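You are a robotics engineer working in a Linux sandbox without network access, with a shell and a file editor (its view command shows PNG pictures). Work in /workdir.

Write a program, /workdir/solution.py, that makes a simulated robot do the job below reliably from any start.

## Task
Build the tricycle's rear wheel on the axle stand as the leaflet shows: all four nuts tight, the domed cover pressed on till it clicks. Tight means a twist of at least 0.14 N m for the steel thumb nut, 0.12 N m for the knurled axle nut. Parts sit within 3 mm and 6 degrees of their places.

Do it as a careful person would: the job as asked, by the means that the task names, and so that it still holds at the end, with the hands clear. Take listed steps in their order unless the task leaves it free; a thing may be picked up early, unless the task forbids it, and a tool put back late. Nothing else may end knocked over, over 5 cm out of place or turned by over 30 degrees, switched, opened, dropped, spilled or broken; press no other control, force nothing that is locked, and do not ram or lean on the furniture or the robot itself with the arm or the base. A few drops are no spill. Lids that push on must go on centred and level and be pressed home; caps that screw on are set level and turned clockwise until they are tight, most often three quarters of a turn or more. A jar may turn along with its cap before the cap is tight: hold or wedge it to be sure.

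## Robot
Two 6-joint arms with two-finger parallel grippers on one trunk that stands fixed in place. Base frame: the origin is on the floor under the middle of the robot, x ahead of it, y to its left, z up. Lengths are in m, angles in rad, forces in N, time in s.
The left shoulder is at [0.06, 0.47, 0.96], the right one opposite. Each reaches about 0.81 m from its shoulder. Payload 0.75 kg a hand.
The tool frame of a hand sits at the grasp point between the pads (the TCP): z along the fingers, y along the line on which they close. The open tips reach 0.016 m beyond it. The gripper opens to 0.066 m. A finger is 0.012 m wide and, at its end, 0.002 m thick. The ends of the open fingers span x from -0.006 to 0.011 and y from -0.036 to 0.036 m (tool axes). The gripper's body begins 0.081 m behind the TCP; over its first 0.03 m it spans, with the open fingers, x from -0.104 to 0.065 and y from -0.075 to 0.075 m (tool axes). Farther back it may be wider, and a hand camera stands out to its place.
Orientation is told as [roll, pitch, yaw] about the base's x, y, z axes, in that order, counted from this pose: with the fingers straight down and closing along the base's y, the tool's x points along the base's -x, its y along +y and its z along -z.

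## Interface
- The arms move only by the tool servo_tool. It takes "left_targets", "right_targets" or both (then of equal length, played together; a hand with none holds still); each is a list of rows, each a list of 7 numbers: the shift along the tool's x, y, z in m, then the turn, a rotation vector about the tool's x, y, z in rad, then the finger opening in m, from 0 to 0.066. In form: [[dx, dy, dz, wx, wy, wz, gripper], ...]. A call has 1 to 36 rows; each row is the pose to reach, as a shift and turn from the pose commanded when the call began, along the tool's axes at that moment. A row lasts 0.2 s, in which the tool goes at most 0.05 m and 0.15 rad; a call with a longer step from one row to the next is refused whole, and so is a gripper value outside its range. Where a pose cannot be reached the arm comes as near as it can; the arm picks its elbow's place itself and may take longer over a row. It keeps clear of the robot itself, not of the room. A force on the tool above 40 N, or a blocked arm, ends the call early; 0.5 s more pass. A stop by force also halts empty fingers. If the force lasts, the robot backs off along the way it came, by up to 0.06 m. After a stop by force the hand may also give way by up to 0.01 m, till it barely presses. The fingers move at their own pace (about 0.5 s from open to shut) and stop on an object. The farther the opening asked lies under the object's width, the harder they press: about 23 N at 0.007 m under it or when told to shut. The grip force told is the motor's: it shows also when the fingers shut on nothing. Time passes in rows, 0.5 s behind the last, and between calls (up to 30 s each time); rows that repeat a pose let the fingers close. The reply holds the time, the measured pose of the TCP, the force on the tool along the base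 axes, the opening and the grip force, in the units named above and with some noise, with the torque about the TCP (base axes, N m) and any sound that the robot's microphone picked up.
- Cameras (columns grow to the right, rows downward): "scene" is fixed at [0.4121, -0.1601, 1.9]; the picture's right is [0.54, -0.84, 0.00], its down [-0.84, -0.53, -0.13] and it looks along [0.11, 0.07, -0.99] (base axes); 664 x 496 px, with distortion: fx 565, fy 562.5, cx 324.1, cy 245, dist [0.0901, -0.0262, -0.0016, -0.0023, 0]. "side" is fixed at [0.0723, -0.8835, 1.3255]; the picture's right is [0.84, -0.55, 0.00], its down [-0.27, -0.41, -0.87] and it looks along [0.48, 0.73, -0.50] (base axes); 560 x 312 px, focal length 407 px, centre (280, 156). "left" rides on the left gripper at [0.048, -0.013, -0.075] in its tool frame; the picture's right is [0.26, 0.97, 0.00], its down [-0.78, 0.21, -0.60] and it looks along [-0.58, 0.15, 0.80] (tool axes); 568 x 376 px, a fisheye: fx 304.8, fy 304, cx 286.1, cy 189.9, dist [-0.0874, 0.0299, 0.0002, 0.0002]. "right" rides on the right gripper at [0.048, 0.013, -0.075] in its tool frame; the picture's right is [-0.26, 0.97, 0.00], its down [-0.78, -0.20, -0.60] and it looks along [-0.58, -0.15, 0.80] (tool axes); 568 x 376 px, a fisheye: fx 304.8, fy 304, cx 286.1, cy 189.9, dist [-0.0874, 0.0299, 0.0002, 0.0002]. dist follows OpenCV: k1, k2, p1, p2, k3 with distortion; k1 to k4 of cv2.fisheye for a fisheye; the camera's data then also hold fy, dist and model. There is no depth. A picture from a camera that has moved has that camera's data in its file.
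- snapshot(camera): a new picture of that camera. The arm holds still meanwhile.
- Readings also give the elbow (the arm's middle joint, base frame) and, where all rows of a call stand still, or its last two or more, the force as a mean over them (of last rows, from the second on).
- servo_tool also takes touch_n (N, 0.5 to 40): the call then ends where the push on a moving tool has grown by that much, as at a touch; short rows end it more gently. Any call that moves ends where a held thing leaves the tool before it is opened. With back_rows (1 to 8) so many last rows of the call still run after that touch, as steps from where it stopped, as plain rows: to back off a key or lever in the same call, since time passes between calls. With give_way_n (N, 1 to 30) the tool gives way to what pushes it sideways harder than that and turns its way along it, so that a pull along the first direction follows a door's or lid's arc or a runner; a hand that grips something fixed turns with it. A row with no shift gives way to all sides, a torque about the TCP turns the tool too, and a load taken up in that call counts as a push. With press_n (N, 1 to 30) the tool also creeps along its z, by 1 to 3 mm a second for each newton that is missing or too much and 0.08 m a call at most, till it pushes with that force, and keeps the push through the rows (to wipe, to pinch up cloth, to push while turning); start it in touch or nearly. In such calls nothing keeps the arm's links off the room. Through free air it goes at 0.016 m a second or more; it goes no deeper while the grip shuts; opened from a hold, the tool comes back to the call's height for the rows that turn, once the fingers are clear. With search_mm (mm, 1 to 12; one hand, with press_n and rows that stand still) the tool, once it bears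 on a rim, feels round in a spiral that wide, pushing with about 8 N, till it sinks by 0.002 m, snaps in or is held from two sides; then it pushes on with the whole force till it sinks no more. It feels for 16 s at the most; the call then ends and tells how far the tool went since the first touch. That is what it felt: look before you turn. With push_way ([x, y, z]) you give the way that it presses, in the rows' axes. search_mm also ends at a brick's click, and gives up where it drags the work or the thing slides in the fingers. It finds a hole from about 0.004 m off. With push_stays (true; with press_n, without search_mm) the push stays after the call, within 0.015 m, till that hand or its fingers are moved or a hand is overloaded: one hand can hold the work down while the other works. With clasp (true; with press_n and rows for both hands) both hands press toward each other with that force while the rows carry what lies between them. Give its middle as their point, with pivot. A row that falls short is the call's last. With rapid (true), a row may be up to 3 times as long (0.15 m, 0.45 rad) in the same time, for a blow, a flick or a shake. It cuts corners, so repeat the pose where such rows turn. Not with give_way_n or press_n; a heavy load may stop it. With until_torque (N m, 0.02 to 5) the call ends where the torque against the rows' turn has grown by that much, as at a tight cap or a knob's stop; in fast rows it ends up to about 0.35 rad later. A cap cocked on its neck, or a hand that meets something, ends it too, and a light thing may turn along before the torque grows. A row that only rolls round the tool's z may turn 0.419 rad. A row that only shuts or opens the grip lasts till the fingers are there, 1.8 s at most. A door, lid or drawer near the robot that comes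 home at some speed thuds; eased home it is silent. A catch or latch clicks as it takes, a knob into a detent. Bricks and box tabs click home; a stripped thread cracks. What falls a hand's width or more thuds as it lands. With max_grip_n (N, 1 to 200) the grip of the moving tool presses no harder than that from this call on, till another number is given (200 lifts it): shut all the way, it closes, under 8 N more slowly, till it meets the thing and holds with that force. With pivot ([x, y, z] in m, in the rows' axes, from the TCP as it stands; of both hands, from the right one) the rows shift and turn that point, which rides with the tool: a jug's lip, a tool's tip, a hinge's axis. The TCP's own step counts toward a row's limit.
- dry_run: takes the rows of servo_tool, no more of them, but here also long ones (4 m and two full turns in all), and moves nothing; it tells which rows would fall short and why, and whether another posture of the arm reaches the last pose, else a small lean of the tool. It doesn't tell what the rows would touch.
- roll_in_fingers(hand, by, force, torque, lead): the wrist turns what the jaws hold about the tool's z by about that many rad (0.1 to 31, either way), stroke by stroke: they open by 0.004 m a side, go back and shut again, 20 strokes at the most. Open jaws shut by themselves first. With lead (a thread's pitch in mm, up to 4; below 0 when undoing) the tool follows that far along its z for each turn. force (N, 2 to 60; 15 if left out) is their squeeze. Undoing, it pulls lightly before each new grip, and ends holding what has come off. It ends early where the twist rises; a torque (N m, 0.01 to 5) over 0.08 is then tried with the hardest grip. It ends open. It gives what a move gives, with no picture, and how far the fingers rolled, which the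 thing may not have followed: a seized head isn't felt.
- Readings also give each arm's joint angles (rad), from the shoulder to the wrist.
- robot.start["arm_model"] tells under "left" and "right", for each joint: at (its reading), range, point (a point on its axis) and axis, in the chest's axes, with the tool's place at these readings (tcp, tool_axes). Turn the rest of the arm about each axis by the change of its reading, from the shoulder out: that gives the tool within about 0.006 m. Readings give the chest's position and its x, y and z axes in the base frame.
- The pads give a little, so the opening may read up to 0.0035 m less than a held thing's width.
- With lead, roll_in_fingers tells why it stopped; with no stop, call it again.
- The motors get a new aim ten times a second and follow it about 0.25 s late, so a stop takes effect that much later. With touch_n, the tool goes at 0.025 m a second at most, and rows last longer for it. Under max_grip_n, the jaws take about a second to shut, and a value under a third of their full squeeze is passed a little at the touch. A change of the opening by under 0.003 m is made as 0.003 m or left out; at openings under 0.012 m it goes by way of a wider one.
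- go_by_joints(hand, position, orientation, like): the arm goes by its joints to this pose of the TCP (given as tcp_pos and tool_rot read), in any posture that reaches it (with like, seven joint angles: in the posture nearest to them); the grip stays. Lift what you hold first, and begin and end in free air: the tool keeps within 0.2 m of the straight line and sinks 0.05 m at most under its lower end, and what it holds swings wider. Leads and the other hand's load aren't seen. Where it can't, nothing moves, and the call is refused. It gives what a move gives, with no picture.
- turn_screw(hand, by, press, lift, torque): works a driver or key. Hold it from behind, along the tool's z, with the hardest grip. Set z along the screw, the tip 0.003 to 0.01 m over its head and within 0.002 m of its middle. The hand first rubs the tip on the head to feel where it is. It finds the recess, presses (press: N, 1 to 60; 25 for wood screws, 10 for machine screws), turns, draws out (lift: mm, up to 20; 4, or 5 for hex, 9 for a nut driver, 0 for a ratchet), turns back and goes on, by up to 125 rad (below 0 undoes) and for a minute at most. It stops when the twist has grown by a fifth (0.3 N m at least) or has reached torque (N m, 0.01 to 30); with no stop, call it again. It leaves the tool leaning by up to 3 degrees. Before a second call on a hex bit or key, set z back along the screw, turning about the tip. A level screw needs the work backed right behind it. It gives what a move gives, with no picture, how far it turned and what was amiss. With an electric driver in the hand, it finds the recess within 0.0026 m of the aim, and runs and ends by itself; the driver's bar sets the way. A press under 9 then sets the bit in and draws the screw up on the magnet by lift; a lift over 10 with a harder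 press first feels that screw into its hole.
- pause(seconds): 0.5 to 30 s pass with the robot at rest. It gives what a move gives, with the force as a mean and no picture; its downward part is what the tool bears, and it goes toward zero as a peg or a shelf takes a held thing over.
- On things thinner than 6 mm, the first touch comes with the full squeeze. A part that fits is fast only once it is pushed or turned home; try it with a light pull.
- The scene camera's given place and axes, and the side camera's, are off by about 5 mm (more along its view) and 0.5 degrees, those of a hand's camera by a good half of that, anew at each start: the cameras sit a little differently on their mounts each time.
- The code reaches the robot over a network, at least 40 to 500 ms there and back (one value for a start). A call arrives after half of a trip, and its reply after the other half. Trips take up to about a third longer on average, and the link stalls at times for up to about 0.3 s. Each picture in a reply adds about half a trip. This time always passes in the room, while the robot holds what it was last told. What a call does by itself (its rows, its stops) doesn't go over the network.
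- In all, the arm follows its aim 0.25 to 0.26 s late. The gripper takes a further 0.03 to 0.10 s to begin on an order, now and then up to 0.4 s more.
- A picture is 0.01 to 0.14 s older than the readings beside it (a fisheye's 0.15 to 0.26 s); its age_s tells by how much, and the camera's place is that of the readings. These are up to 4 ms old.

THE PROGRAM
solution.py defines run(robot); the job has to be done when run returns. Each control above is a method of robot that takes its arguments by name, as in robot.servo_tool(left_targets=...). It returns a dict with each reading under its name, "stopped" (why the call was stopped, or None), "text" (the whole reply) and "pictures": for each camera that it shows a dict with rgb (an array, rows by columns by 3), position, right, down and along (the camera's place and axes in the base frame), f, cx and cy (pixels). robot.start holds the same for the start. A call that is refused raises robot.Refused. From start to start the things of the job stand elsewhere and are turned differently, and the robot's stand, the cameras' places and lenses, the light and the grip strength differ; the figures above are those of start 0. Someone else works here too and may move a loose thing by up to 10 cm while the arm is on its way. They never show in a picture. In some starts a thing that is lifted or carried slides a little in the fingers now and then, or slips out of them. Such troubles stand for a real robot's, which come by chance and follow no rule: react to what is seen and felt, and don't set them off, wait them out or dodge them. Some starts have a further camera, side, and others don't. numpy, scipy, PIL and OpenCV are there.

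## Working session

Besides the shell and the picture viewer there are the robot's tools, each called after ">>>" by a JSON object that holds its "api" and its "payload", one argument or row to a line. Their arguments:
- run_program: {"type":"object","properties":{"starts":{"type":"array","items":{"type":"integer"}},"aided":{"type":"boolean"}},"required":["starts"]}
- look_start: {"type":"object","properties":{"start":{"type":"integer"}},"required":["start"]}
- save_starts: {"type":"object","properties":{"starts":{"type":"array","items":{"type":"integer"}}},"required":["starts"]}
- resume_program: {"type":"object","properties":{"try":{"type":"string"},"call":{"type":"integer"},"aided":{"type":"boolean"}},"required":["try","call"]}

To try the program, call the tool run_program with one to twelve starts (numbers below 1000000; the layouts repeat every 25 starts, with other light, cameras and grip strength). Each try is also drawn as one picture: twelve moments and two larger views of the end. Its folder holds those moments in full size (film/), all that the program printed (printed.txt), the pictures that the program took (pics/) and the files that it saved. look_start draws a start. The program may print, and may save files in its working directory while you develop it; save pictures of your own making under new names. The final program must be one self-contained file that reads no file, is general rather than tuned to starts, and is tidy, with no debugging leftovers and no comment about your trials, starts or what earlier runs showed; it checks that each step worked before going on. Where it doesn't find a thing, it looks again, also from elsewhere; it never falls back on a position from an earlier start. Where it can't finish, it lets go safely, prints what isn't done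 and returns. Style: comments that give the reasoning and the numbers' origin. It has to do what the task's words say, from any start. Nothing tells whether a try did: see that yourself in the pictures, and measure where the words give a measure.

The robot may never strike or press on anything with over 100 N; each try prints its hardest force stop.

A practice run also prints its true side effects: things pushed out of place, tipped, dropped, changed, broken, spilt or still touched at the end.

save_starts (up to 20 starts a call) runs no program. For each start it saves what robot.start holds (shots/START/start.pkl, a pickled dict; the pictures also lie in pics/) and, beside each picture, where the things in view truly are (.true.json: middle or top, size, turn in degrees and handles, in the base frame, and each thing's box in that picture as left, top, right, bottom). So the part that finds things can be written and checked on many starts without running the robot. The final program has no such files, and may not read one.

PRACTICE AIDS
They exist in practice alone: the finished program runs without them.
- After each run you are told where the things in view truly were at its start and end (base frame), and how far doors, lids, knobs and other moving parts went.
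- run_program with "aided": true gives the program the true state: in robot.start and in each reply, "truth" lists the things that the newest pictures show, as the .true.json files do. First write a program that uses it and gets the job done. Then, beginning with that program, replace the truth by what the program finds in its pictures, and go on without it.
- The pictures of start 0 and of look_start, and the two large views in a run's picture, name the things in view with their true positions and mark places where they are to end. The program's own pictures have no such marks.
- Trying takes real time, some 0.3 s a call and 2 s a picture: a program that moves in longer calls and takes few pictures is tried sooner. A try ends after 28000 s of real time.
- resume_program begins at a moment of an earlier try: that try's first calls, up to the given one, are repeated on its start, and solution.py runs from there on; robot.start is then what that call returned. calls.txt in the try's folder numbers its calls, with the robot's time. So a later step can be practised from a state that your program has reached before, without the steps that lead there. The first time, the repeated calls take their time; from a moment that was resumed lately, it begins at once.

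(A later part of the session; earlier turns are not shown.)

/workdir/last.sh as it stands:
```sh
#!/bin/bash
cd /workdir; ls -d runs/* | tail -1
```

```bash
cd /workdir; d=$(./last.sh); echo $d; head -120 $d/out.txt | sed 's/  */ /g' | cut -c1-220
```

```text
runs/025_start0
theta -13.84934159502086
 [364] relaxed az -10.3 [0.6 0. 0.1] F [ 9.7 0.8 -0.6] T [ -5.2 14.1 -10. ] w 18.7 nut [-87.0] wheel [-12.0] aim-q [ 4.1 -31.1 6.2 -13.3 -2.8 5. ]
 [368] caged back az 64.7 [ 0.1 -0. 0.3] F [-4.8 0.6 0.8] T [1.6 6.1 8. ] w 29.8 nut [-72.0] wheel [2.0] aim-q [ 2. 0.6 -5. -15.7 -5.5 1.5]
 [370] gripped az 65.0 [-0.7 2.7 -0.2] F [-8.4 0.2 3.5] T [ 1.8 -11.9 0. ] w 18.7 nut [-69.0] wheel [6.0] aim-q [ -1.9 -0.4 -3.7 -14.6 -11.1 0.1]
 [371] stopped: stopped in row 5 (right hand): the torque grew by the amount asked; the commanded pose is now the measured one
 [372] turned az 41.9 [ 0.4 19.2 -0.3] F [-2.5 -0.2 0.8] T [-7.1 -7.3 -9. ] w 18.7 nut [-91.0] wheel [-15.0] aim-q [0. 0. 0. 0. 0. 0.]
theta -16.315502853359362
 [374] relaxed az 42.3 [-0.9 0.1 -0.1] F [-5.9 0.7 -1.9] T [13. -0.1 7. ] w 18.7 nut [-91.0] wheel [-15.0] aim-q [ -0. 2.1 -6.2 -11.7 -6.2 10.7]
 [378] caged back az 65.3 [-0.6 -3.1 -1.1] F [-1. 0.9 1.2] T [4.7 1.7 6. ] w 29.5 nut [-65.0] wheel [12.0] aim-q [ 5.4 6.8 4.5 -5.1 -7.4 12.4]
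 [380] gripped az 65.2 [-0.9 -2.8 -1.4] F [-2.4 -0. 2.1] T [-2.1 -7. 5. ] w 18.7 nut [-64.0] wheel [12.0] aim-q [ 4.8 6.2 5.3 -3.5 -9.5 9.2]
 [382] turned az 2.3 [ 1.1 24.2 1.1] F [-2. 3.3 -0.5] T [13.7 10.2 22. ] w 18.7 nut [-100.0] wheel [-21.0] aim-q [-30.5 7.6 -3.7 -18.4 1.3 13.1]
theta -22.64147243757057
 [384] relaxed az 2.4 [-0.9 0.4 1. ] F [-12.9 2.5 2.2] T [ 6. -11. 7.] w 18.7 nut [-99.0] wheel [-20.0] aim-q [-29.4 10.4 -7.9 -10.8 -7.8 -4.1]
 [388] caged back az 64.8 [ 0.7 -0.4 0. ] F [ 9.4 -1.9 -1.1] T [2.1 7. 7. ] w 29.8 nut [-71.0] wheel [8.0] aim-q [ 4.2 -17.7 7.6 -1. -8. 2.7]
 [390] gripped az 64.9 [0.2 1. 0.3] F [ 6.3 -1.2 -0.4] T [1.9 1.1 3. ] w 18.7 nut [-70.0] wheel [9.0] aim-q [ 2.7 -16. 5.1 -3.1 -8.9 4.6]
 [392] turned az 2.5 [ 2.4 21. 1. ] F [-3.9 2.8 -0.7] T [ 8.1 -4.1 27. ] w 18.7 nut [-100.0] wheel [-18.0] aim-q [-24.4 10.8 -4.1 -22.4 8. 21.1]
 [394] relaxed az 3.0 [ 1. -0.2 0.8] F [-9.5 -0.9 2.2] T [ 7.6 -8.5 -7. ] w 18.7 nut [-99.0] wheel [-18.0] aim-q [ 3.3 7.1 3.5 -7.5 -11.1 5.2]
 [397] pushed round az 9.9 [-0. -3.8 0.8] F [ 0.5 -0.8 2.2] T [-2.9 6.6 -3. ] w 25.9 nut [-131.0] wheel [-50.0] aim-q [ 10.7 8.3 14.9 -10.1 -11.3 14.8]
True 0.7182093298124408 -52.74670644124215
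 truth end studded disc [ 1. 1. 52.3] yaw 71.0 tilt 0 [36.3 68.3]
 truth end tyre [ 1. 0. 50.3] yaw 44.0 tilt 0 [39.3 61.3]
 truth end drilled disc [ 1. 0. 58.3] yaw -50.0 tilt 0 [50.3 66.3]
 truth end thumb nut [-40. 15. 63.3] yaw -132.0 tilt 0 [53.3 73.3]
== state tn1 at call 400, t=723, cpu=1
relay bush left merit 1.78 slant 30
pick bush moved [ 0.1 -0.1 -0.1] match 0.71 tilt 0.1
 at [-0.4 -0.2 -0.8] [-0.2 0. 0.1]
 width 25.0 of 26.0 22.9 [ 0.2 0.5 -0.5]
 hold: match 0.70/0.63 n 141 shift [0.6 0.2 0.2] turn [ 0.3 1.3 -0.2] width 25.0
 est-truth [-1.4 -1.2 -0.3] tilt 1.2/0
 hold: match 0.75/0.68 n 138 shift [ 0.2 0.1 -0.3] turn [ 0.5 -1. -0.3] width 25.0
 est-truth [-0.4 -0.9 -0.6] tilt 0.3/1
 down [1.1 0.2 3.3]
relay bush right merit 2.25 slant 30
pick bush moved [ 0.5 0.4 -0.7] match 0.70 tilt 0.0
 at [-0.7 1.5 -1.2] [-0. -0.1 0.2]
 width 24.2 of 26.0 22.8 [-0.7 0.5 0.1]
 hold: match 0.67/0.64 n 126 shift [ 0.9 -0.7 0.3] turn [-0.2 -0. 0.1] width 24.2
 est-truth [-0.1 0.6 -1.7] tilt 0.0/0
 hold: match 0.55/0.52 n 129 shift [-0.3 -0.1 0.2] turn [ 0.1 0.3 -0.1] width 24.2
 est-truth [-0.1 -1.6 -1.4] tilt 1.1/1
 down [-1.7 1.9 -0.6]
relay bush right merit 2.56 slant 30
pick bush moved [0.1 0.2 0.2] match 0.73 tilt 0.2
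 at [-1.5 1.2 -2. ] [ 0.5 -0.4 -0.5]
 width 24.2 of 26.0 23.2 [-0.7 -0.7 -0.3]
 hold: match 0.63/0.58 n 130 shift [ 0.2 -0.6 -0.5] turn [ 0.8 -1.7 -0.5] width 24.0
 est-truth [ 0. -1.6 -0.9] tilt 1.4/1
 hold: match 0.57/0.51 n 128 shift [ 0. 0.2 -0. ] turn [-1.4 -0.4 0.8] width 24.0
 est-truth [ 0.2 -1.5 -1. ] tilt 0.4/2
 down [-1.1 1. -0.1]
relay bush right merit 2.59 slant 30
pick bush moved [0.2 0.1 0. ] match 0.73 tilt 0.1
 at [ 0.1 -0.2 0.8] [ 0.1 0.1 -0.3]
 width 25.0 of 26.0 23.2 [1.1 0.2 0.8]
 hold: match 0.62/0.58 n 131 shift [ 1.5 -0.5 0.7] turn [ 0.3 -0.2 -0.2] width 25.0
 est-truth [-0.6 -0.7 -0.9] tilt 0.4/0
 hold: match 0.68/0.64 n 131 shift [ 0.5 -0.1 -0.4] turn [-0.1 -0.4 0.1] width 25.0
 est-truth [ 0.8 -0.6 -0.8] tilt 0.8/1
 down [ 0.6 -0.9 -0.3]
relay bush right merit 2.56 slant 30
pick bush moved [-0.7 -0.6 -0. ] match 0.57 tilt 0.3
 at [-0. -0.5 1.4] [-0. 0. 0.]
 width 25.0 of 26.0 23.2 [0.2 0.2 0.2]
 hold: match 0.69/0.59 n 129 shift [ 1.9 -0.7 0.3] turn [ 0.3 -0.8 -0.2] width 25.0
 est-truth [ 0.2 -0.8 -0.7] tilt 1.1/0
 hold: match 0.68/0.58 n 129 shift [ 0.3 -0.1 -0.3] turn [ 0.1 -0.6 -0. ] width 25.0
 est-truth [ 1.1 -1.3 -1.9] tilt 1.0/1
 down [-0.3 0.7 0.2]
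relay bush right merit 2.54 slant 30
pick bush moved [ 0. 0.1 -0. ] match 0.78 tilt 0.1
 at [-2. 1.6 -1.7] [ 0.2 -0.5 0.1]
 width 24.5 of 26.0 23.2 [ 0. -0.1 0.2]
 hold: match 0.58/0.55 n 132 shift [ 0.5 -0.5 0.3] turn [-0.2 0.1 0.1] width 24.5
 est-truth [-0.8 -0.6 -0.3] tilt 0.5/0
 hold: match 0.66/0.65 n 134 shift [ 0.2 -0.1 -0.1] turn [-0.7 0.8 0.4] width 24.5
 est-truth [-0.1 -1.8 -0.6] tilt 1.1/0
 down [-0.6 -0.9 -0.5]
relay bush right merit 2.58 slant 30
pick bush moved [-0. -0.2 -0. ] match 0.76 tilt 0.2
 at [-1.6 0.8 -1.6] [ 0.1 -0.3 0.1]
 width 24.2 of 26.0 22.9 [-0.1 -0.2 0.1]
 hold: match 0.65/0.61 n 131 shift [ 0.9 -0.4 0.1] turn [ 0.1 -0.4 -0.1] width 24.2
 est-truth [-0.6 -1. -1.2] tilt 0.5/0
 hold: match 0.62/0.59 n 132 shift [-0.2 -0. -0.2] turn [-0.3 1. 0.2] width 24.2
 est-truth [-0.7 -0.7 -0.6] tilt 2.0/1
 down [-0.8 1.3 -0.4]
relay bush right merit 2.60 slant 30
pick bush moved [ 0.1 -0. -0.1] match 0.77 tilt 0.0
 at [-0.5 -0.5 0.1] [-0.1 -0. 0.1]
 width 24.5 of 26.0 23.0 [ 0.9 -0.8 0.6]
 hold: match 0.63/0.59 n 130 shift [ 1. -0.4 0.6] turn [-0.6 -0.1 0.3] width 24.5
 est-truth [-1. -1.7 -0.3] tilt 0.8/0
 hold: match 0.61/0.58 n 128 shift [ 0.4 -0.3 -0.2] turn [ 0.2 0.2 -0.1] width 24.5
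 est-truth [-0.3 -1.6 -1.1] tilt 0.2/1
 down [-1. -1.9 -0.1]
Traceback (most recent call last):
 File "solution.py", line 1655, in run
 go(robot)
 ~~^^^^^^^
 File "solution.py", line 1747, in go
 b.take(kind, seats, rise + 14 * MM)
 ~~~~~~^^^^^^^^^^^^^^^^^^^^^^^^^^^^^
 File "solution.py", line 1443, in take
 raise Trouble(f"the {kind} could not be picked up")
<run_path>.Trouble: the bush could not be picked up
! crashed <run_path>.Trouble: the bush could not be picked up
end: calls 548 t=962 cpu=27
```

```bash
cd /workdir; ls; wc -l src/*.py dev/*.py; cat build.sh; cat src/a_math.py
```

```text
build.sh
dev
exp
last.sh
old
pics
runs
shots
solution.py
src
start0
tmp
    73 src/a_math.py
   304 src/b_fit.py
    79 src/c_shapes.py
   256 src/d_arm.py
   165 src/e_find.py
   300 src/f_bench.py
   266 src/g_handle.py
    84 src/h_job.py
    66 dev/ba.py
   177 dev/harness.py
    76 dev/kin0.py
    23 dev/lib.py
    29 dev/lib2.py
    22 dev/lib3.py
    22 dev/plot.py
    28 dev/replay.py
    39 dev/shapes_p.py
    38 dev/x2.py
    44 dev/x3.py
  2091 total
#!/bin/bash
# build.sh [experiment file]: with an experiment, the dev harness is appended
cd /workdir
if [ -n "$1" ]; then cat src/*.py dev/harness.py "$1" > solution.py; else cat src/*.py > solution.py; fi
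python3 -c "import ast;ast.parse(open('solution.py').read())" && wc -l solution.py
import copy
import itertools

import cv2
import numpy as np
from scipy.ndimage import distance_transform_edt
from scipy.spatial.transform import Rotation

MM = 1e-3
DEG = np.pi / 180
UP = np.array([0.0, 0.0, 1.0])
FINGERS_DOWN = np.diag([-1.0, 1.0, -1.0])   # tool axes at roll = pitch = yaw = 0


# ----------------------------------------------------------------- small maths

def norm(v):
    return float(np.linalg.norm(v))


def unit(v):
    return v / (np.linalg.norm(v, axis=-1, keepdims=True) + 1e-12)


def cross(a, b):
    return a[..., [1, 2, 0]] * b[..., [2, 0, 1]] - a[..., [2, 0, 1]] * b[..., [1, 2, 0]]


def skew(w):
    return np.array([[0, -w[2], w[1]], [w[2], 0, -w[0]], [-w[1], w[0], 0.0]])


def turn(w):
    """Rotation matrix of a rotation vector."""
    angle, K = norm(w), skew(w)
    if angle < 1e-9:
        return np.eye(3) + K
    return np.eye(3) + np.sin(angle) / angle * K + (1 - np.cos(angle)) / angle ** 2 * K @ K


def rotvec(R):
    return Rotation.from_matrix(R).as_rotvec()


def swing(a, b):
    """Smallest rotation that takes direction a to direction b."""
    axis = cross(a, b)
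    if norm(axis) < 1e-9:
        axis = 1e-9 * cross(a, np.array([0.6, 0.8, 0.0]))
    return turn(axis / norm(axis) * np.arctan2(norm(axis), a @ b))


def wrap(angle, period=2 * np.pi):
    return (angle + period / 2) % period - period / 2


def heading(azimuth):
    return np.array([np.cos(azimuth), np.sin(azimuth), 0.0])


def azimuth_of(v):
    return float(np.arctan2(v[1], v[0]))


def bearing(R):
    """The azimuth that a hand faces."""
    return azimuth_of(cross(R[:, 1], UP))


def leaning(azimuth, lean):
    """Tool axes with the fingers leant from straight down towards `azimuth`; they close level."""
    return turn(UP * azimuth) @ turn(np.array([0, -lean, 0.0])) @ FINGERS_DOWN
```

```bash
cd /workdir; cat src/b_fit.py src/c_shapes.py
```

```text
# ------------------------------------------------------- pictures and edge fits

class View:
    """One picture with its lens and the present estimate of the camera's pose."""

    def __init__(self, picture, cast=1.0):
        self.rgb = (np.asarray(picture["rgb"]) / cast).astype(np.float32)
        self.smooth = cv2.GaussianBlur(self.rgb, (0, 0), 0.6)
        self.height, self.width = self.rgb.shape[:2]
        self.focal = np.array([picture["f"], picture.get("fy", picture["f"])], float)
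        self.centre = np.array([picture["cx"], picture["cy"]], float) - 0.5
        self.dist = np.array(picture.get("dist", np.zeros(5)), float)
        self.fisheye = picture.get("model") == "fisheye"
        axes = np.array([picture["right"], picture["down"], picture["along"]], float).T
        self.R = Rotation.from_matrix(axes).as_matrix()
        self.p = np.array(picture["position"], float)
        self.hidden = np.zeros((self.height, self.width), bool)   # pixels that show the robot
        if self.fisheye:
            # The lens's image circle ends near the corners; beyond it all is black.
            v, u = np.mgrid[:self.height, :self.width]
            self.hidden = np.hypot(u - self.centre[0], v - self.centre[1]) > 0.98 * self.focal[0]
        self.prior = self.field = None

    def edges(self):
        if self.field is None:
            self.field = edge_map(self, 1.0)
        return self.field

    def project(self, X):
        x, y, z = np.moveaxis((X - self.p) @ self.R, -1, 0)
        k = self.dist
        if self.fisheye:
            r = np.hypot(x, y) + 1e-12
            a = np.arctan2(r, z)
            s = a * a
            gain = a * (1 + s * (k[0] + s * (k[1] + s * (k[2] + s * k[3])))) / r
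            return np.stack([x * gain, y * gain], -1) * self.focal + self.centre
        z = np.maximum(z, 1e-3)
        x, y = x / z, y / z
        s = np.minimum(x * x + y * y, 1.5)
        gain = 1 + s * (k[0] + s * (k[1] + s * k[4]))
        return np.stack([x * gain + 2 * k[2] * x * y + k[3] * (s + 2 * x * x),
                         y * gain + k[2] * (s + 2 * y * y) + 2 * k[3] * x * y], -1) * self.focal + self.centre

    def rays(self, uv):
        """Unit directions, in the world, of the pixels uv."""
        K = np.array([[self.focal[0], 0, self.centre[0]], [0, self.focal[1], self.centre[1]], [0, 0, 1]])
        undistort = cv2.fisheye.undistortPoints if self.fisheye else cv2.undistortPoints
        xy = undistort(np.asarray(uv, float).reshape(-1, 1, 2), K, self.dist).reshape(-1, 2)
        return unit(np.c_[xy, np.ones(len(xy))]) @ self.R.T

    def on_plane(self, uv, z):
        d = self.rays(uv)
        return self.p + d * ((z - self.p[2]) / d[:, 2])[:, None]

    def shows(self, uv, border=3):
        u, v = np.rint(uv[..., 0]).astype(int), np.rint(uv[..., 1]).astype(int)
        inside = (u >= border) & (u < self.width - border) & (v >= border) & (v < self.height - border)
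        return inside & ~self.hidden[np.clip(v, 0, self.height - 1), np.clip(u, 0, self.width - 1)]

    def sample(self, uv, image=None):
        image = self.smooth if image is None else image
        flat = uv.reshape(-1, 2).astype(np.float32)
        grid = np.resize(flat, (len(flat) // 1024 + 1, 1024, 2))
        out = cv2.remap(image, grid, None, cv2.INTER_LINEAR, borderMode=cv2.BORDER_REPLICATE)
        return out.reshape((-1,) + image.shape[2:])[:len(flat)].reshape(uv.shape[:-1] + image.shape[2:])


def colour_cast(picture):
    """The tint that a camera gives to grey. The table is the bluest of the large, lit surfaces."""
    rgb = cv2.resize(np.asarray(picture["rgb"]), (64, 48), interpolation=cv2.INTER_AREA).reshape(-1, 3) + 1.0
    rgb = rgb[(rgb.min(1) > 60) & (rgb.max(1) < 235)]
    warmth = rgb[:, 0] / rgb[:, 2]
    low, high = np.percentile(warmth, (8, 25))
    grey = np.median(rgb[(warmth >= low) & (warmth <= high)], 0)
    return grey / grey.mean()


class Shape:
    """A part's form in its own frame (mm in, m stored): solids that hide, and edges that show.

    tubes: (x, y, inner radius, outer radius, bottom, top); boxes: (low corner, high corner);
    rings: (x, y, radius, height), round edges; walls: (x, y, radius, bottom, top), cylinders whose
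    two outlines show; lines: (from, to), straight edges; bends: (radius of the fillet's middle,
    its height, fillet radius, +1 above or -1 below), rounded outer shoulders.
    """

    def __init__(self, tubes=(), boxes=(), rings=(), walls=(), lines=(), bends=()):
        self.tubes = np.array(tubes, float).reshape(-1, 6) * MM
        self.boxes = np.array(boxes, float).reshape(-1, 2, 3) * MM
        self.rings = np.array(rings, float).reshape(-1, 4) * MM
        self.walls = np.array(walls, float).reshape(-1, 5) * MM
        self.lines = np.array(lines, float).reshape(-1, 2, 3) * MM
        self.bends = np.array(bends, float).reshape(-1, 4) * MM

    def add(self, other, place):
        """Take in another round part's shape, standing upright at `place`."""
        x, y, z = place
        for name, shift in (("tubes", (x, y, 0, 0, z, z)), ("rings", (x, y, 0, z)), ("walls", (x, y, 0, z, z)),
                            ("bends", (0, z, 0, 0))):
            setattr(self, name, np.vstack([getattr(self, name), getattr(other, name) + shift]))

    def outline(self, eye, step):
        """Edge points seen from `eye`, `step` radians apart: places, tangents, the edge's number."""
        points, tangents = [], []

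        def straight(a, b):
            n = int(np.clip(norm(b - a) / (step * norm((a + b) / 2 - eye)), 2, 120))
            points.append(a + np.outer((np.arange(n) + 0.5) / n, b - a))
            tangents.append(np.tile(unit(b - a), (n, 1)))

        def spokes(centre, r):
            n = int(np.clip(2 * np.pi * r / (step * norm(centre - eye)), 10, 200))
            a = np.arange(n) * 2 * np.pi / n
            return np.c_[np.cos(a), np.sin(a), 0 * a]

        for x, y, r, z in self.rings:
            out = spokes(np.array([x, y, z]), r)
            points.append((x, y, z) + r * out)
            tangents.append(cross(UP, out))
        for x, y, r, z0, z1 in self.walls:
            to_eye = eye[:2] - (x, y)
            half = np.arccos(min(r / (norm(to_eye) + 1e-9), 1.0))
            for side in (1, -1):
                foot = np.array([x, y, 0]) + r * heading(azimuth_of(to_eye) + side * half)
                straight(*(foot + UP * z for z in (z0, z1)[::side]))
        for a, b in self.lines:
            straight(a, b)
        for r, z, fillet, side in self.bends:
            out = spokes(UP * z, r + fillet)
            sight = eye - (r * out + UP * z)
            facing = unit(np.outer((sight * out).sum(1), -UP) + sight[:, 2:] * out) * np.sign(sight[:, 2:])
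            keep = facing[:, 2] * side >= 0     # where the fillet's surface turns away from the eye
            points.append((r * out + UP * z + fillet * facing)[keep])
            tangents.append(cross(facing, unit(sight))[keep])
        number = np.concatenate([np.full(len(p), i) for i, p in enumerate(points)])
        return np.vstack(points), np.vstack(tangents), number

    def blocks(self, X, eye, slack=0.15 * MM):
        """Which sight lines from the points X to `eye` pass through a solid."""
        d = eye - X
        d[np.abs(d) < 1e-9] = 1e-9
        hit = np.zeros(len(X), bool)
        if len(self.tubes):
            x, y, inner, outer, z0, z1 = (c[:, None] for c in self.tubes.T)
            ox, oy = X[:, 0] - x, X[:, 1] - y
            a, b, c = d[:, 0] ** 2 + d[:, 1] ** 2, ox * d[:, 0] + oy * d[:, 1], ox * ox + oy * oy
            root = np.sqrt(np.maximum(b * b - a * (c - (outer - slack) ** 2), 0))
            ta, tb = (z0 + slack - X[:, 2]) / d[:, 2], (z1 - slack - X[:, 2]) / d[:, 2]
            t0 = np.maximum(np.maximum(np.minimum(ta, tb), (-b - root) / a), 0)
            t1 = np.minimum(np.minimum(np.maximum(ta, tb), (-b + root) / a), 1)
            widest = np.maximum(a * t0 * t0 + 2 * b * t0 + c, a * t1 * t1 + 2 * b * t1 + c)
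            hit |= ((t1 > t0) & (widest > (inner + slack) ** 2)).any(0)
        for low, high in self.boxes:
            ta, tb = (low + slack - X) / d, (high - slack - X) / d
            hit |= np.minimum(np.maximum(ta, tb).min(1), 1) > np.maximum(np.minimum(ta, tb).max(1), 0)
        return hit

    def distance(self, X):
        """From the points X to the nearest solid; 0 inside."""
        gaps = [np.linalg.norm(np.maximum(np.maximum(low - X, X - high), 0), axis=1) for low, high in self.boxes]
        for x, y, inner, outer, z0, z1 in self.tubes:
            r = np.hypot(X[:, 0] - x, X[:, 1] - y)
            gaps.append(np.hypot(r - np.clip(r, inner, outer), X[:, 2] - np.clip(X[:, 2], z0, z1)))
        return np.min(gaps, 0)


class Body:
    """A shape at a pose. `prior` (set by `expect`) frees it in a fit."""

    def __init__(self, kind, p, R=None):
        self.kind, self.shape = kind, SHAPES.get(kind) or Shape()
        self.p = np.array(p, float)
        self.R = np.eye(3) if R is None else np.array(R)
        self.prior, self.resting, self.merit = None, False, 0.0

    def copy(self):
        return copy.copy(self)

    @property
    def middle(self):
        return self.p + self.axis * HEIGHT[self.kind] / 2

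    @property
    def axis(self):
        return self.R[:, 2]

    @property
    def tilt(self):
        return float(np.arccos(np.clip(self.R[2, 2], -1, 1)))


def expect(thing, shift, tilt, spin=None, axes=np.eye(3)):
    """Free a body or view in the next fit, with these deviations about its present pose."""
    sigma = np.r_[np.broadcast_to(shift, 3), tilt, tilt, tilt if spin is None else spin]
    frame = np.kron(np.eye(2), axes)
    thing.prior = (thing.p.copy(), thing.R.copy(), frame @ np.diag(sigma ** -2.0) @ frame.T)
    return thing


def visible_edges(view, body, others=(), spacing=3.0):
    """The body's edge points that the view shows: own-frame places, pixels, pixel normals, numbers."""
    local, tangent, number = body.shape.outline((view.p - body.p) @ body.R, spacing / view.focal[0])
    X = body.p + local @ body.R.T
    uv = view.project(X)
    keep = np.flatnonzero(view.shows(uv) & ((X - view.p) @ view.R[:, 2] > 0.01))
    for other in [body] + [o for o in others if o is not body]:
        keep = keep[~other.shape.blocks((X[keep] - other.p) @ other.R, (view.p - other.p) @ other.R)]
    along = unit(view.project(X[keep] + 1e-4 * tangent[keep] @ body.R.T) - uv[keep])
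    return local[keep], uv[keep], along[:, ::-1] * (1, -1), number[keep]


def find_edges(view, uv, normal, reach):
    """Along each normal, the offset (px) of the best colour edge within `reach`, and its strength."""
    s = np.arange(-reach - 1.5, reach + 1.51, 0.5)
    line = uv[:, None] + s[None, :, None] * normal[:, None]
    along = (normal[:, ::-1] * (1, -1))[:, None]
    colour = sum(view.sample(line + k * along) for k in (-1.2, 0, 1.2)) / 3
    step = np.linalg.norm(colour[:, 4:] - colour[:, :-4], axis=2) / 2
    # Dark parts have weak edges in absolute terms, so steps count relative to the brightness.
    step /= np.sqrt(colour[:, 2:-2].mean(2) / 100 + 0.25)
    s, middle = s[3:-3], step[:, 1:-1]
    peak = (middle >= step[:, :-2]) & (middle > step[:, 2:]) & view.shows(line[:, 3:-3], 1)
    merit = np.where(peak, middle / (middle + EDGE_STEP), 0) * np.exp(-0.5 * (s / (0.8 * reach)) ** 2)
    i, row = merit.argmax(1), np.arange(len(uv))
    a, b, c = step[row, i], step[row, i + 1], step[row, i + 2]
    offset = s[i] + 0.25 * np.clip((a - c) / np.minimum(a - 2 * b + c, -1e-6), -1, 1)
    return offset, np.where(merit[row, i] > 0, b * b / (b * b + EDGE_STEP ** 2), 0)


EDGE_STEP = 7.0     # colour change per pixel that counts as half an edge; grain gives about 2
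EDGE_SIGMA = 0.8    # px; neighbours err together, so more than the scatter of about 0.3 px


def fit(views, bodies, reaches=(5, 3, 2, 1.5), hiders=()):
    """Move the freed views and bodies until the bodies' edges lie on those of the pictures.

    Each gets `match` (share of the visible outline that lies on an edge), `all_round` (the same
    for the edges of the worst direction) and `seen` (how many points that is of). Each freed thing
    gets `cov`, its 6 x 6 covariance (shift, turn).
    """
    free = [t for t in list(views) + list(bodies) if t.prior is not None]
    slot = {id(t): slice(6 * i, 6 * i + 6) for i, t in enumerate(free)}
    for reach in reaches:
        groups = []
        for view in views:
            for body in bodies:
                local, uv, normal, _ = visible_edges(view, body, list(bodies) + list(hiders))
                if len(uv):
                    offset, strength = find_edges(view, uv, normal, reach)
                    groups.append((view, body, local, uv + normal * offset[:, None], normal, strength))
        for _ in range(3):
            H, g = np.zeros((6 * len(free),) * 2), np.zeros(6 * len(free))
            for t in free:
                p, R, information = t.prior
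                H[slot[id(t)], slot[id(t)]] = information
                g[slot[id(t)]] = information @ np.r_[p - t.p, rotvec(R @ t.R.T)]
            for t in list(views) + list(bodies):
                t.tally = np.zeros((2, 2, 2))
            for view, body, local, target, normal, strength in groups:
                X = body.p + local @ body.R.T
                uv = view.project(X + 1e-5 * np.vstack([np.zeros(3), np.eye(3)])[:, None])
                miss = ((target - uv[0]) * normal).sum(1)
                grad = ((uv[1:] - uv[0]) * normal).sum(2).T / 1e-5
                J = np.zeros((len(X), len(g)))
                for t, sign in ((body, 1), (view, -1)):
                    if t.prior is not None:
                        J[:, slot[id(t)]] = sign * np.c_[grad, cross(X - t.p, grad)]
                    t.tally += [normal.T * (strength / (1 + (miss / 0.9) ** 4)) @ normal, normal.T @ normal]
                weight = strength / (1 + (miss / (0.3 * reach)) ** 2) ** 2 / EDGE_SIGMA ** 2
                H += J.T @ (J * weight[:, None])
                g += J.T @ (weight * miss)
            if not free:
                break
            change = np.linalg.solve(H, g)
            for t in free:
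                t.p = t.p + change[slot[id(t)]][:3]
                t.R = turn(change[slot[id(t)]][3:]) @ t.R
    for t in list(views) + list(bodies):
        found, drawn = t.tally
        t.seen = round(np.trace(drawn))
        t.match = np.trace(found) / max(t.seen, 1)
        t.all_round = np.linalg.eigvals(np.linalg.solve(drawn + np.eye(2), found)).real.min()
    covariance = np.linalg.inv(H)
    for t in free:
        t.cov, t.prior = covariance[slot[id(t)], slot[id(t)]], None


def edge_map(view, blur):
    """Per pixel, how much of an edge is there and which way it runs (as a doubled angle)."""
    gx, gy = (cv2.Sobel(view.smooth, cv2.CV_32F, *order, scale=1 / 8) for order in ((1, 0), (0, 1)))
    xx, yy, xy = (gx * gx).sum(2), (gy * gy).sum(2), (gx * gy).sum(2)
    total = xx + yy + EDGE_STEP ** 2 * (view.smooth.mean(2) / 100 + 0.25)
    field = np.dstack([xx - yy, 2 * xy]) / total[..., None]
    field[view.hidden] = 0
    return cv2.GaussianBlur(field, (0, 0), blur)


def edge_agreement(view, field, uv, normal):
    """For each of many guesses (first axis of uv): how well the edges there run as the model's."""
    doubled = np.stack([normal[..., 0] ** 2 - normal[..., 1] ** 2, 2 * normal[..., 0] * normal[..., 1]], -1)
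    return ((view.sample(uv, field) * doubled).sum(-1) * view.shows(uv, 1)).mean(-1)



# ------------------------------------------------------------------- the parts
# Sizes in mm, measured from close pictures of the parts. Each frame has its origin in the middle
# of the part's underside and z along its axis, the way up that the leaflet shows.

def rim(middle, x, y, z):
    corners = [(middle + x, y, z), (middle - x, y, z), (middle - x, -y, z), (middle + x, -y, z)]
    return list(zip(corners, corners[1:] + corners[:1]))


def sleeve(bore, radius, height, chamfer):
    low, high = chamfer, height - chamfer
    return Shape(tubes=[(0, 0, bore, radius, low, high)], walls=[(0, 0, radius, low, high)],
                 rings=[(0, 0, r, z) for r in (bore, radius) for z in (low, high)])


STUD_CIRCLE = 44.1 * MM
STUDS = [STUD_CIRCLE / MM * heading(a * DEG)[:2] for a in (0, 120, 240)]
# The stand and two pegs are fixed on the board; all share the board's frame.
AXLE = np.array([40.0, 0, 0]) * MM
BOARD = dict(boxes=[((-159.6, -390, -8.5), (159.6, 390, 0))], lines=rim(0, 159.6, 390, 0) + rim(0, 160, 390, -8.5))
STAND = dict(boxes=[((-9.6, -64.8, 0), (89.6, 64.8, 14.6))], lines=rim(40, 49.6, 64.8, 14.6) + rim(40, 50, 65, 0),
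             tubes=[(40, 0, 0, 13.1, 14, 23.4), (40, 0, 0, 4.8, 22, 81), (40, 0, 0, 2.9, 80, 92.8),
                    (-110, 230, 0, 4.2, 0, 13), (-110, 290, 0, 4.2, 0, 13)],
             rings=[(40, 0, 13.1, 22.6), (40, 0, 2.9, 92.8), (-110, 290, 4.2, 13)],
             walls=[(40, 0, 4.8, 24, 80), (40, 0, 3.9, 83, 91), (-110, 290, 4.2, 0, 13)])
SHAPES = {
    "board": Shape(**BOARD),
    "stand": Shape(**STAND),
    "fixture": Shape(**{name: BOARD.get(name, []) + STAND[name] for name in STAND}),
    "collar": sleeve(4.9, 10.7, 12, 0.6),
    "studded disc": Shape(
        tubes=[(0, 0, 5, 73.1, 0, 1.3), (0, 0, 5, 65.6, 0, 12), (0, 0, 7, 10.8, 12, 31.4)]
        + [(*s, 0, 1.7, 12, 27.8) for s in STUDS],
        rings=[(0, 0, 73.1, 1.3), (0, 0, 65.6, 12), (0, 0, 10.8, 31.4), (0, 0, 7, 31.4)],
        walls=[(0, 0, 10.8, 13, 31)] + [(*s, 1.8, 13, 27) for s in STUDS]),
    "tyre": Shape(tubes=[(0, 0, 67, 77, 0.9, 20.8), (0, 0, 67, 84, 7, 14)],
                  rings=[(0, 0, 66.6, 20.8), (0, 0, 67, 0.9)],
                  bends=[(79.2, 14.1, 6.7, 1), (79.2, 7, 6.7, -1)]),
    "drilled disc": Shape(
        tubes=[(0, 0, 63.1, 73.2, 12, 13.5), (0, 0, 63.1, 65.6, 0, 12), (0, 0, 11.3, 65.6, 0, 2.7),
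               (0, 0, 11.3, 16.1, 0, 15.7)],
        rings=[(0, 0, 73.2, 13.2), (0, 0, 63.1, 13.5), (0, 0, 16.1, 15.7), (0, 0, 11.3, 15.7)]
        + [(*s, 3.3, 2.7) for s in STUDS]),
    "thumb nut": Shape(
        tubes=[(0, 0, 2.3, 9.9, 11, 18), (0, 0, 2.3, 9.3, 9.2, 20), (0, 0, 2.3, 7, 0, 9.2)],
        rings=[(0, 0, 9.3, 20), (0, 0, 2.3, 20), (0, 0, 9.3, 9.2), (0, 0, 7, 0), (0, 0, 2.3, 0)],
        walls=[(0, 0, 9.9, 11, 18), (0, 0, 7, 0, 9.2)]),
    "bush": Shape(tubes=[(0, 0, 4.9, 13, 10, 18), (0, 0, 4.9, 6.8, 0, 10)],
                  rings=[(0, 0, 13, 18), (0, 0, 4.9, 18), (0, 0, 13, 10), (0, 0, 6.8, 0), (0, 0, 4.9, 0)],
                  walls=[(0, 0, 13, 10, 18), (0, 0, 6.8, 0, 10)]),
    "washer": sleeve(5.55, 19.6, 5.1, 0),
    "axle nut": sleeve(3.7, 10.4, 12, 0.1),
    "cover": Shape(tubes=[(0, 0, 0, 19, 0, 13.8), (0, 0, 0, 14, 13, 19)], walls=[(0, 0, 19, 0, 13.8)],
                   rings=[(0, 0, 19, 0), (0, 0, 19, 13.8)], bends=[(10.4, 12.9, 8.2, 1)]),
    # A finger's three clearest edges, in the tool frame, from the face that grips.
    **{f"finger {s}": Shape(lines=[((7.5, 0, 16.3), (-1, 0, 16.3)),
                                   ((-1.8, 0.25 * s, 14), (-19.5, 5.15 * s, -35)),
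                                   ((9, 3.25 * s, 14), (17, 19.7 * s, -25))]) for s in (1, -1)},
}
RADIUS = {"collar": 10.7, "studded disc": 73.1, "tyre": 86, "drilled disc": 73.2, "thumb nut": 10,
          "bush": 13, "washer": 19.6, "axle nut": 10.6, "cover": 19}
HEIGHT = {"collar": 12, "studded disc": 32, "tyre": 21.5, "drilled disc": 16, "thumb nut": 20,
          "bush": 18, "washer": 5, "axle nut": 12, "cover": 21}
RADIUS, HEIGHT = ({kind: size * MM for kind, size in table.items()} for table in (RADIUS, HEIGHT))
BOARD_THICKNESS = 8.5 * MM
PEG_SHOULDER = 8 * MM       # the washer waits on a peg, this far above the board

# The corners of one finger's two convex pieces, blade and root: tool x, y from the gripping face, z.
FINGER = [np.array(piece) * MM for piece in (
    [(8.5, 0, 16.3), (-1, 0, 16.3), (8.5, 2.3, 16.3), (-1, 2.3, 16.3),
     (19.8, 5.4, -38.6), (19.8, 25.4, -38.6), (-20.8, 5.4, -38.6), (-16, 22, -38.6)],
    [(x, y, z) for x, z in ((20, -38.6), (25, -42), (27.5, -50), (25, -58), (19, -62), (19, -80), (-24, -80),
                            (-24, -46), (-20.8, -38.6)) for y in (5.4 - 0.105 * (z + 38.6), 29)])]
# The gripper's body: its rail, the camera's side and the block opposite (spans from the data sheet).
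PALM = np.array([(x, y, z) for z in (-81, -111) for x, half in ((-104, 30), (-65, 30), (-25, 75), (25, 75), (65, 30))
                 for y in np.linspace(-half, half, 7)]
                + [(x, y, -70) for x in (40, 58) for y in (-26, -13, 0, 13, 26)]) * MM
```

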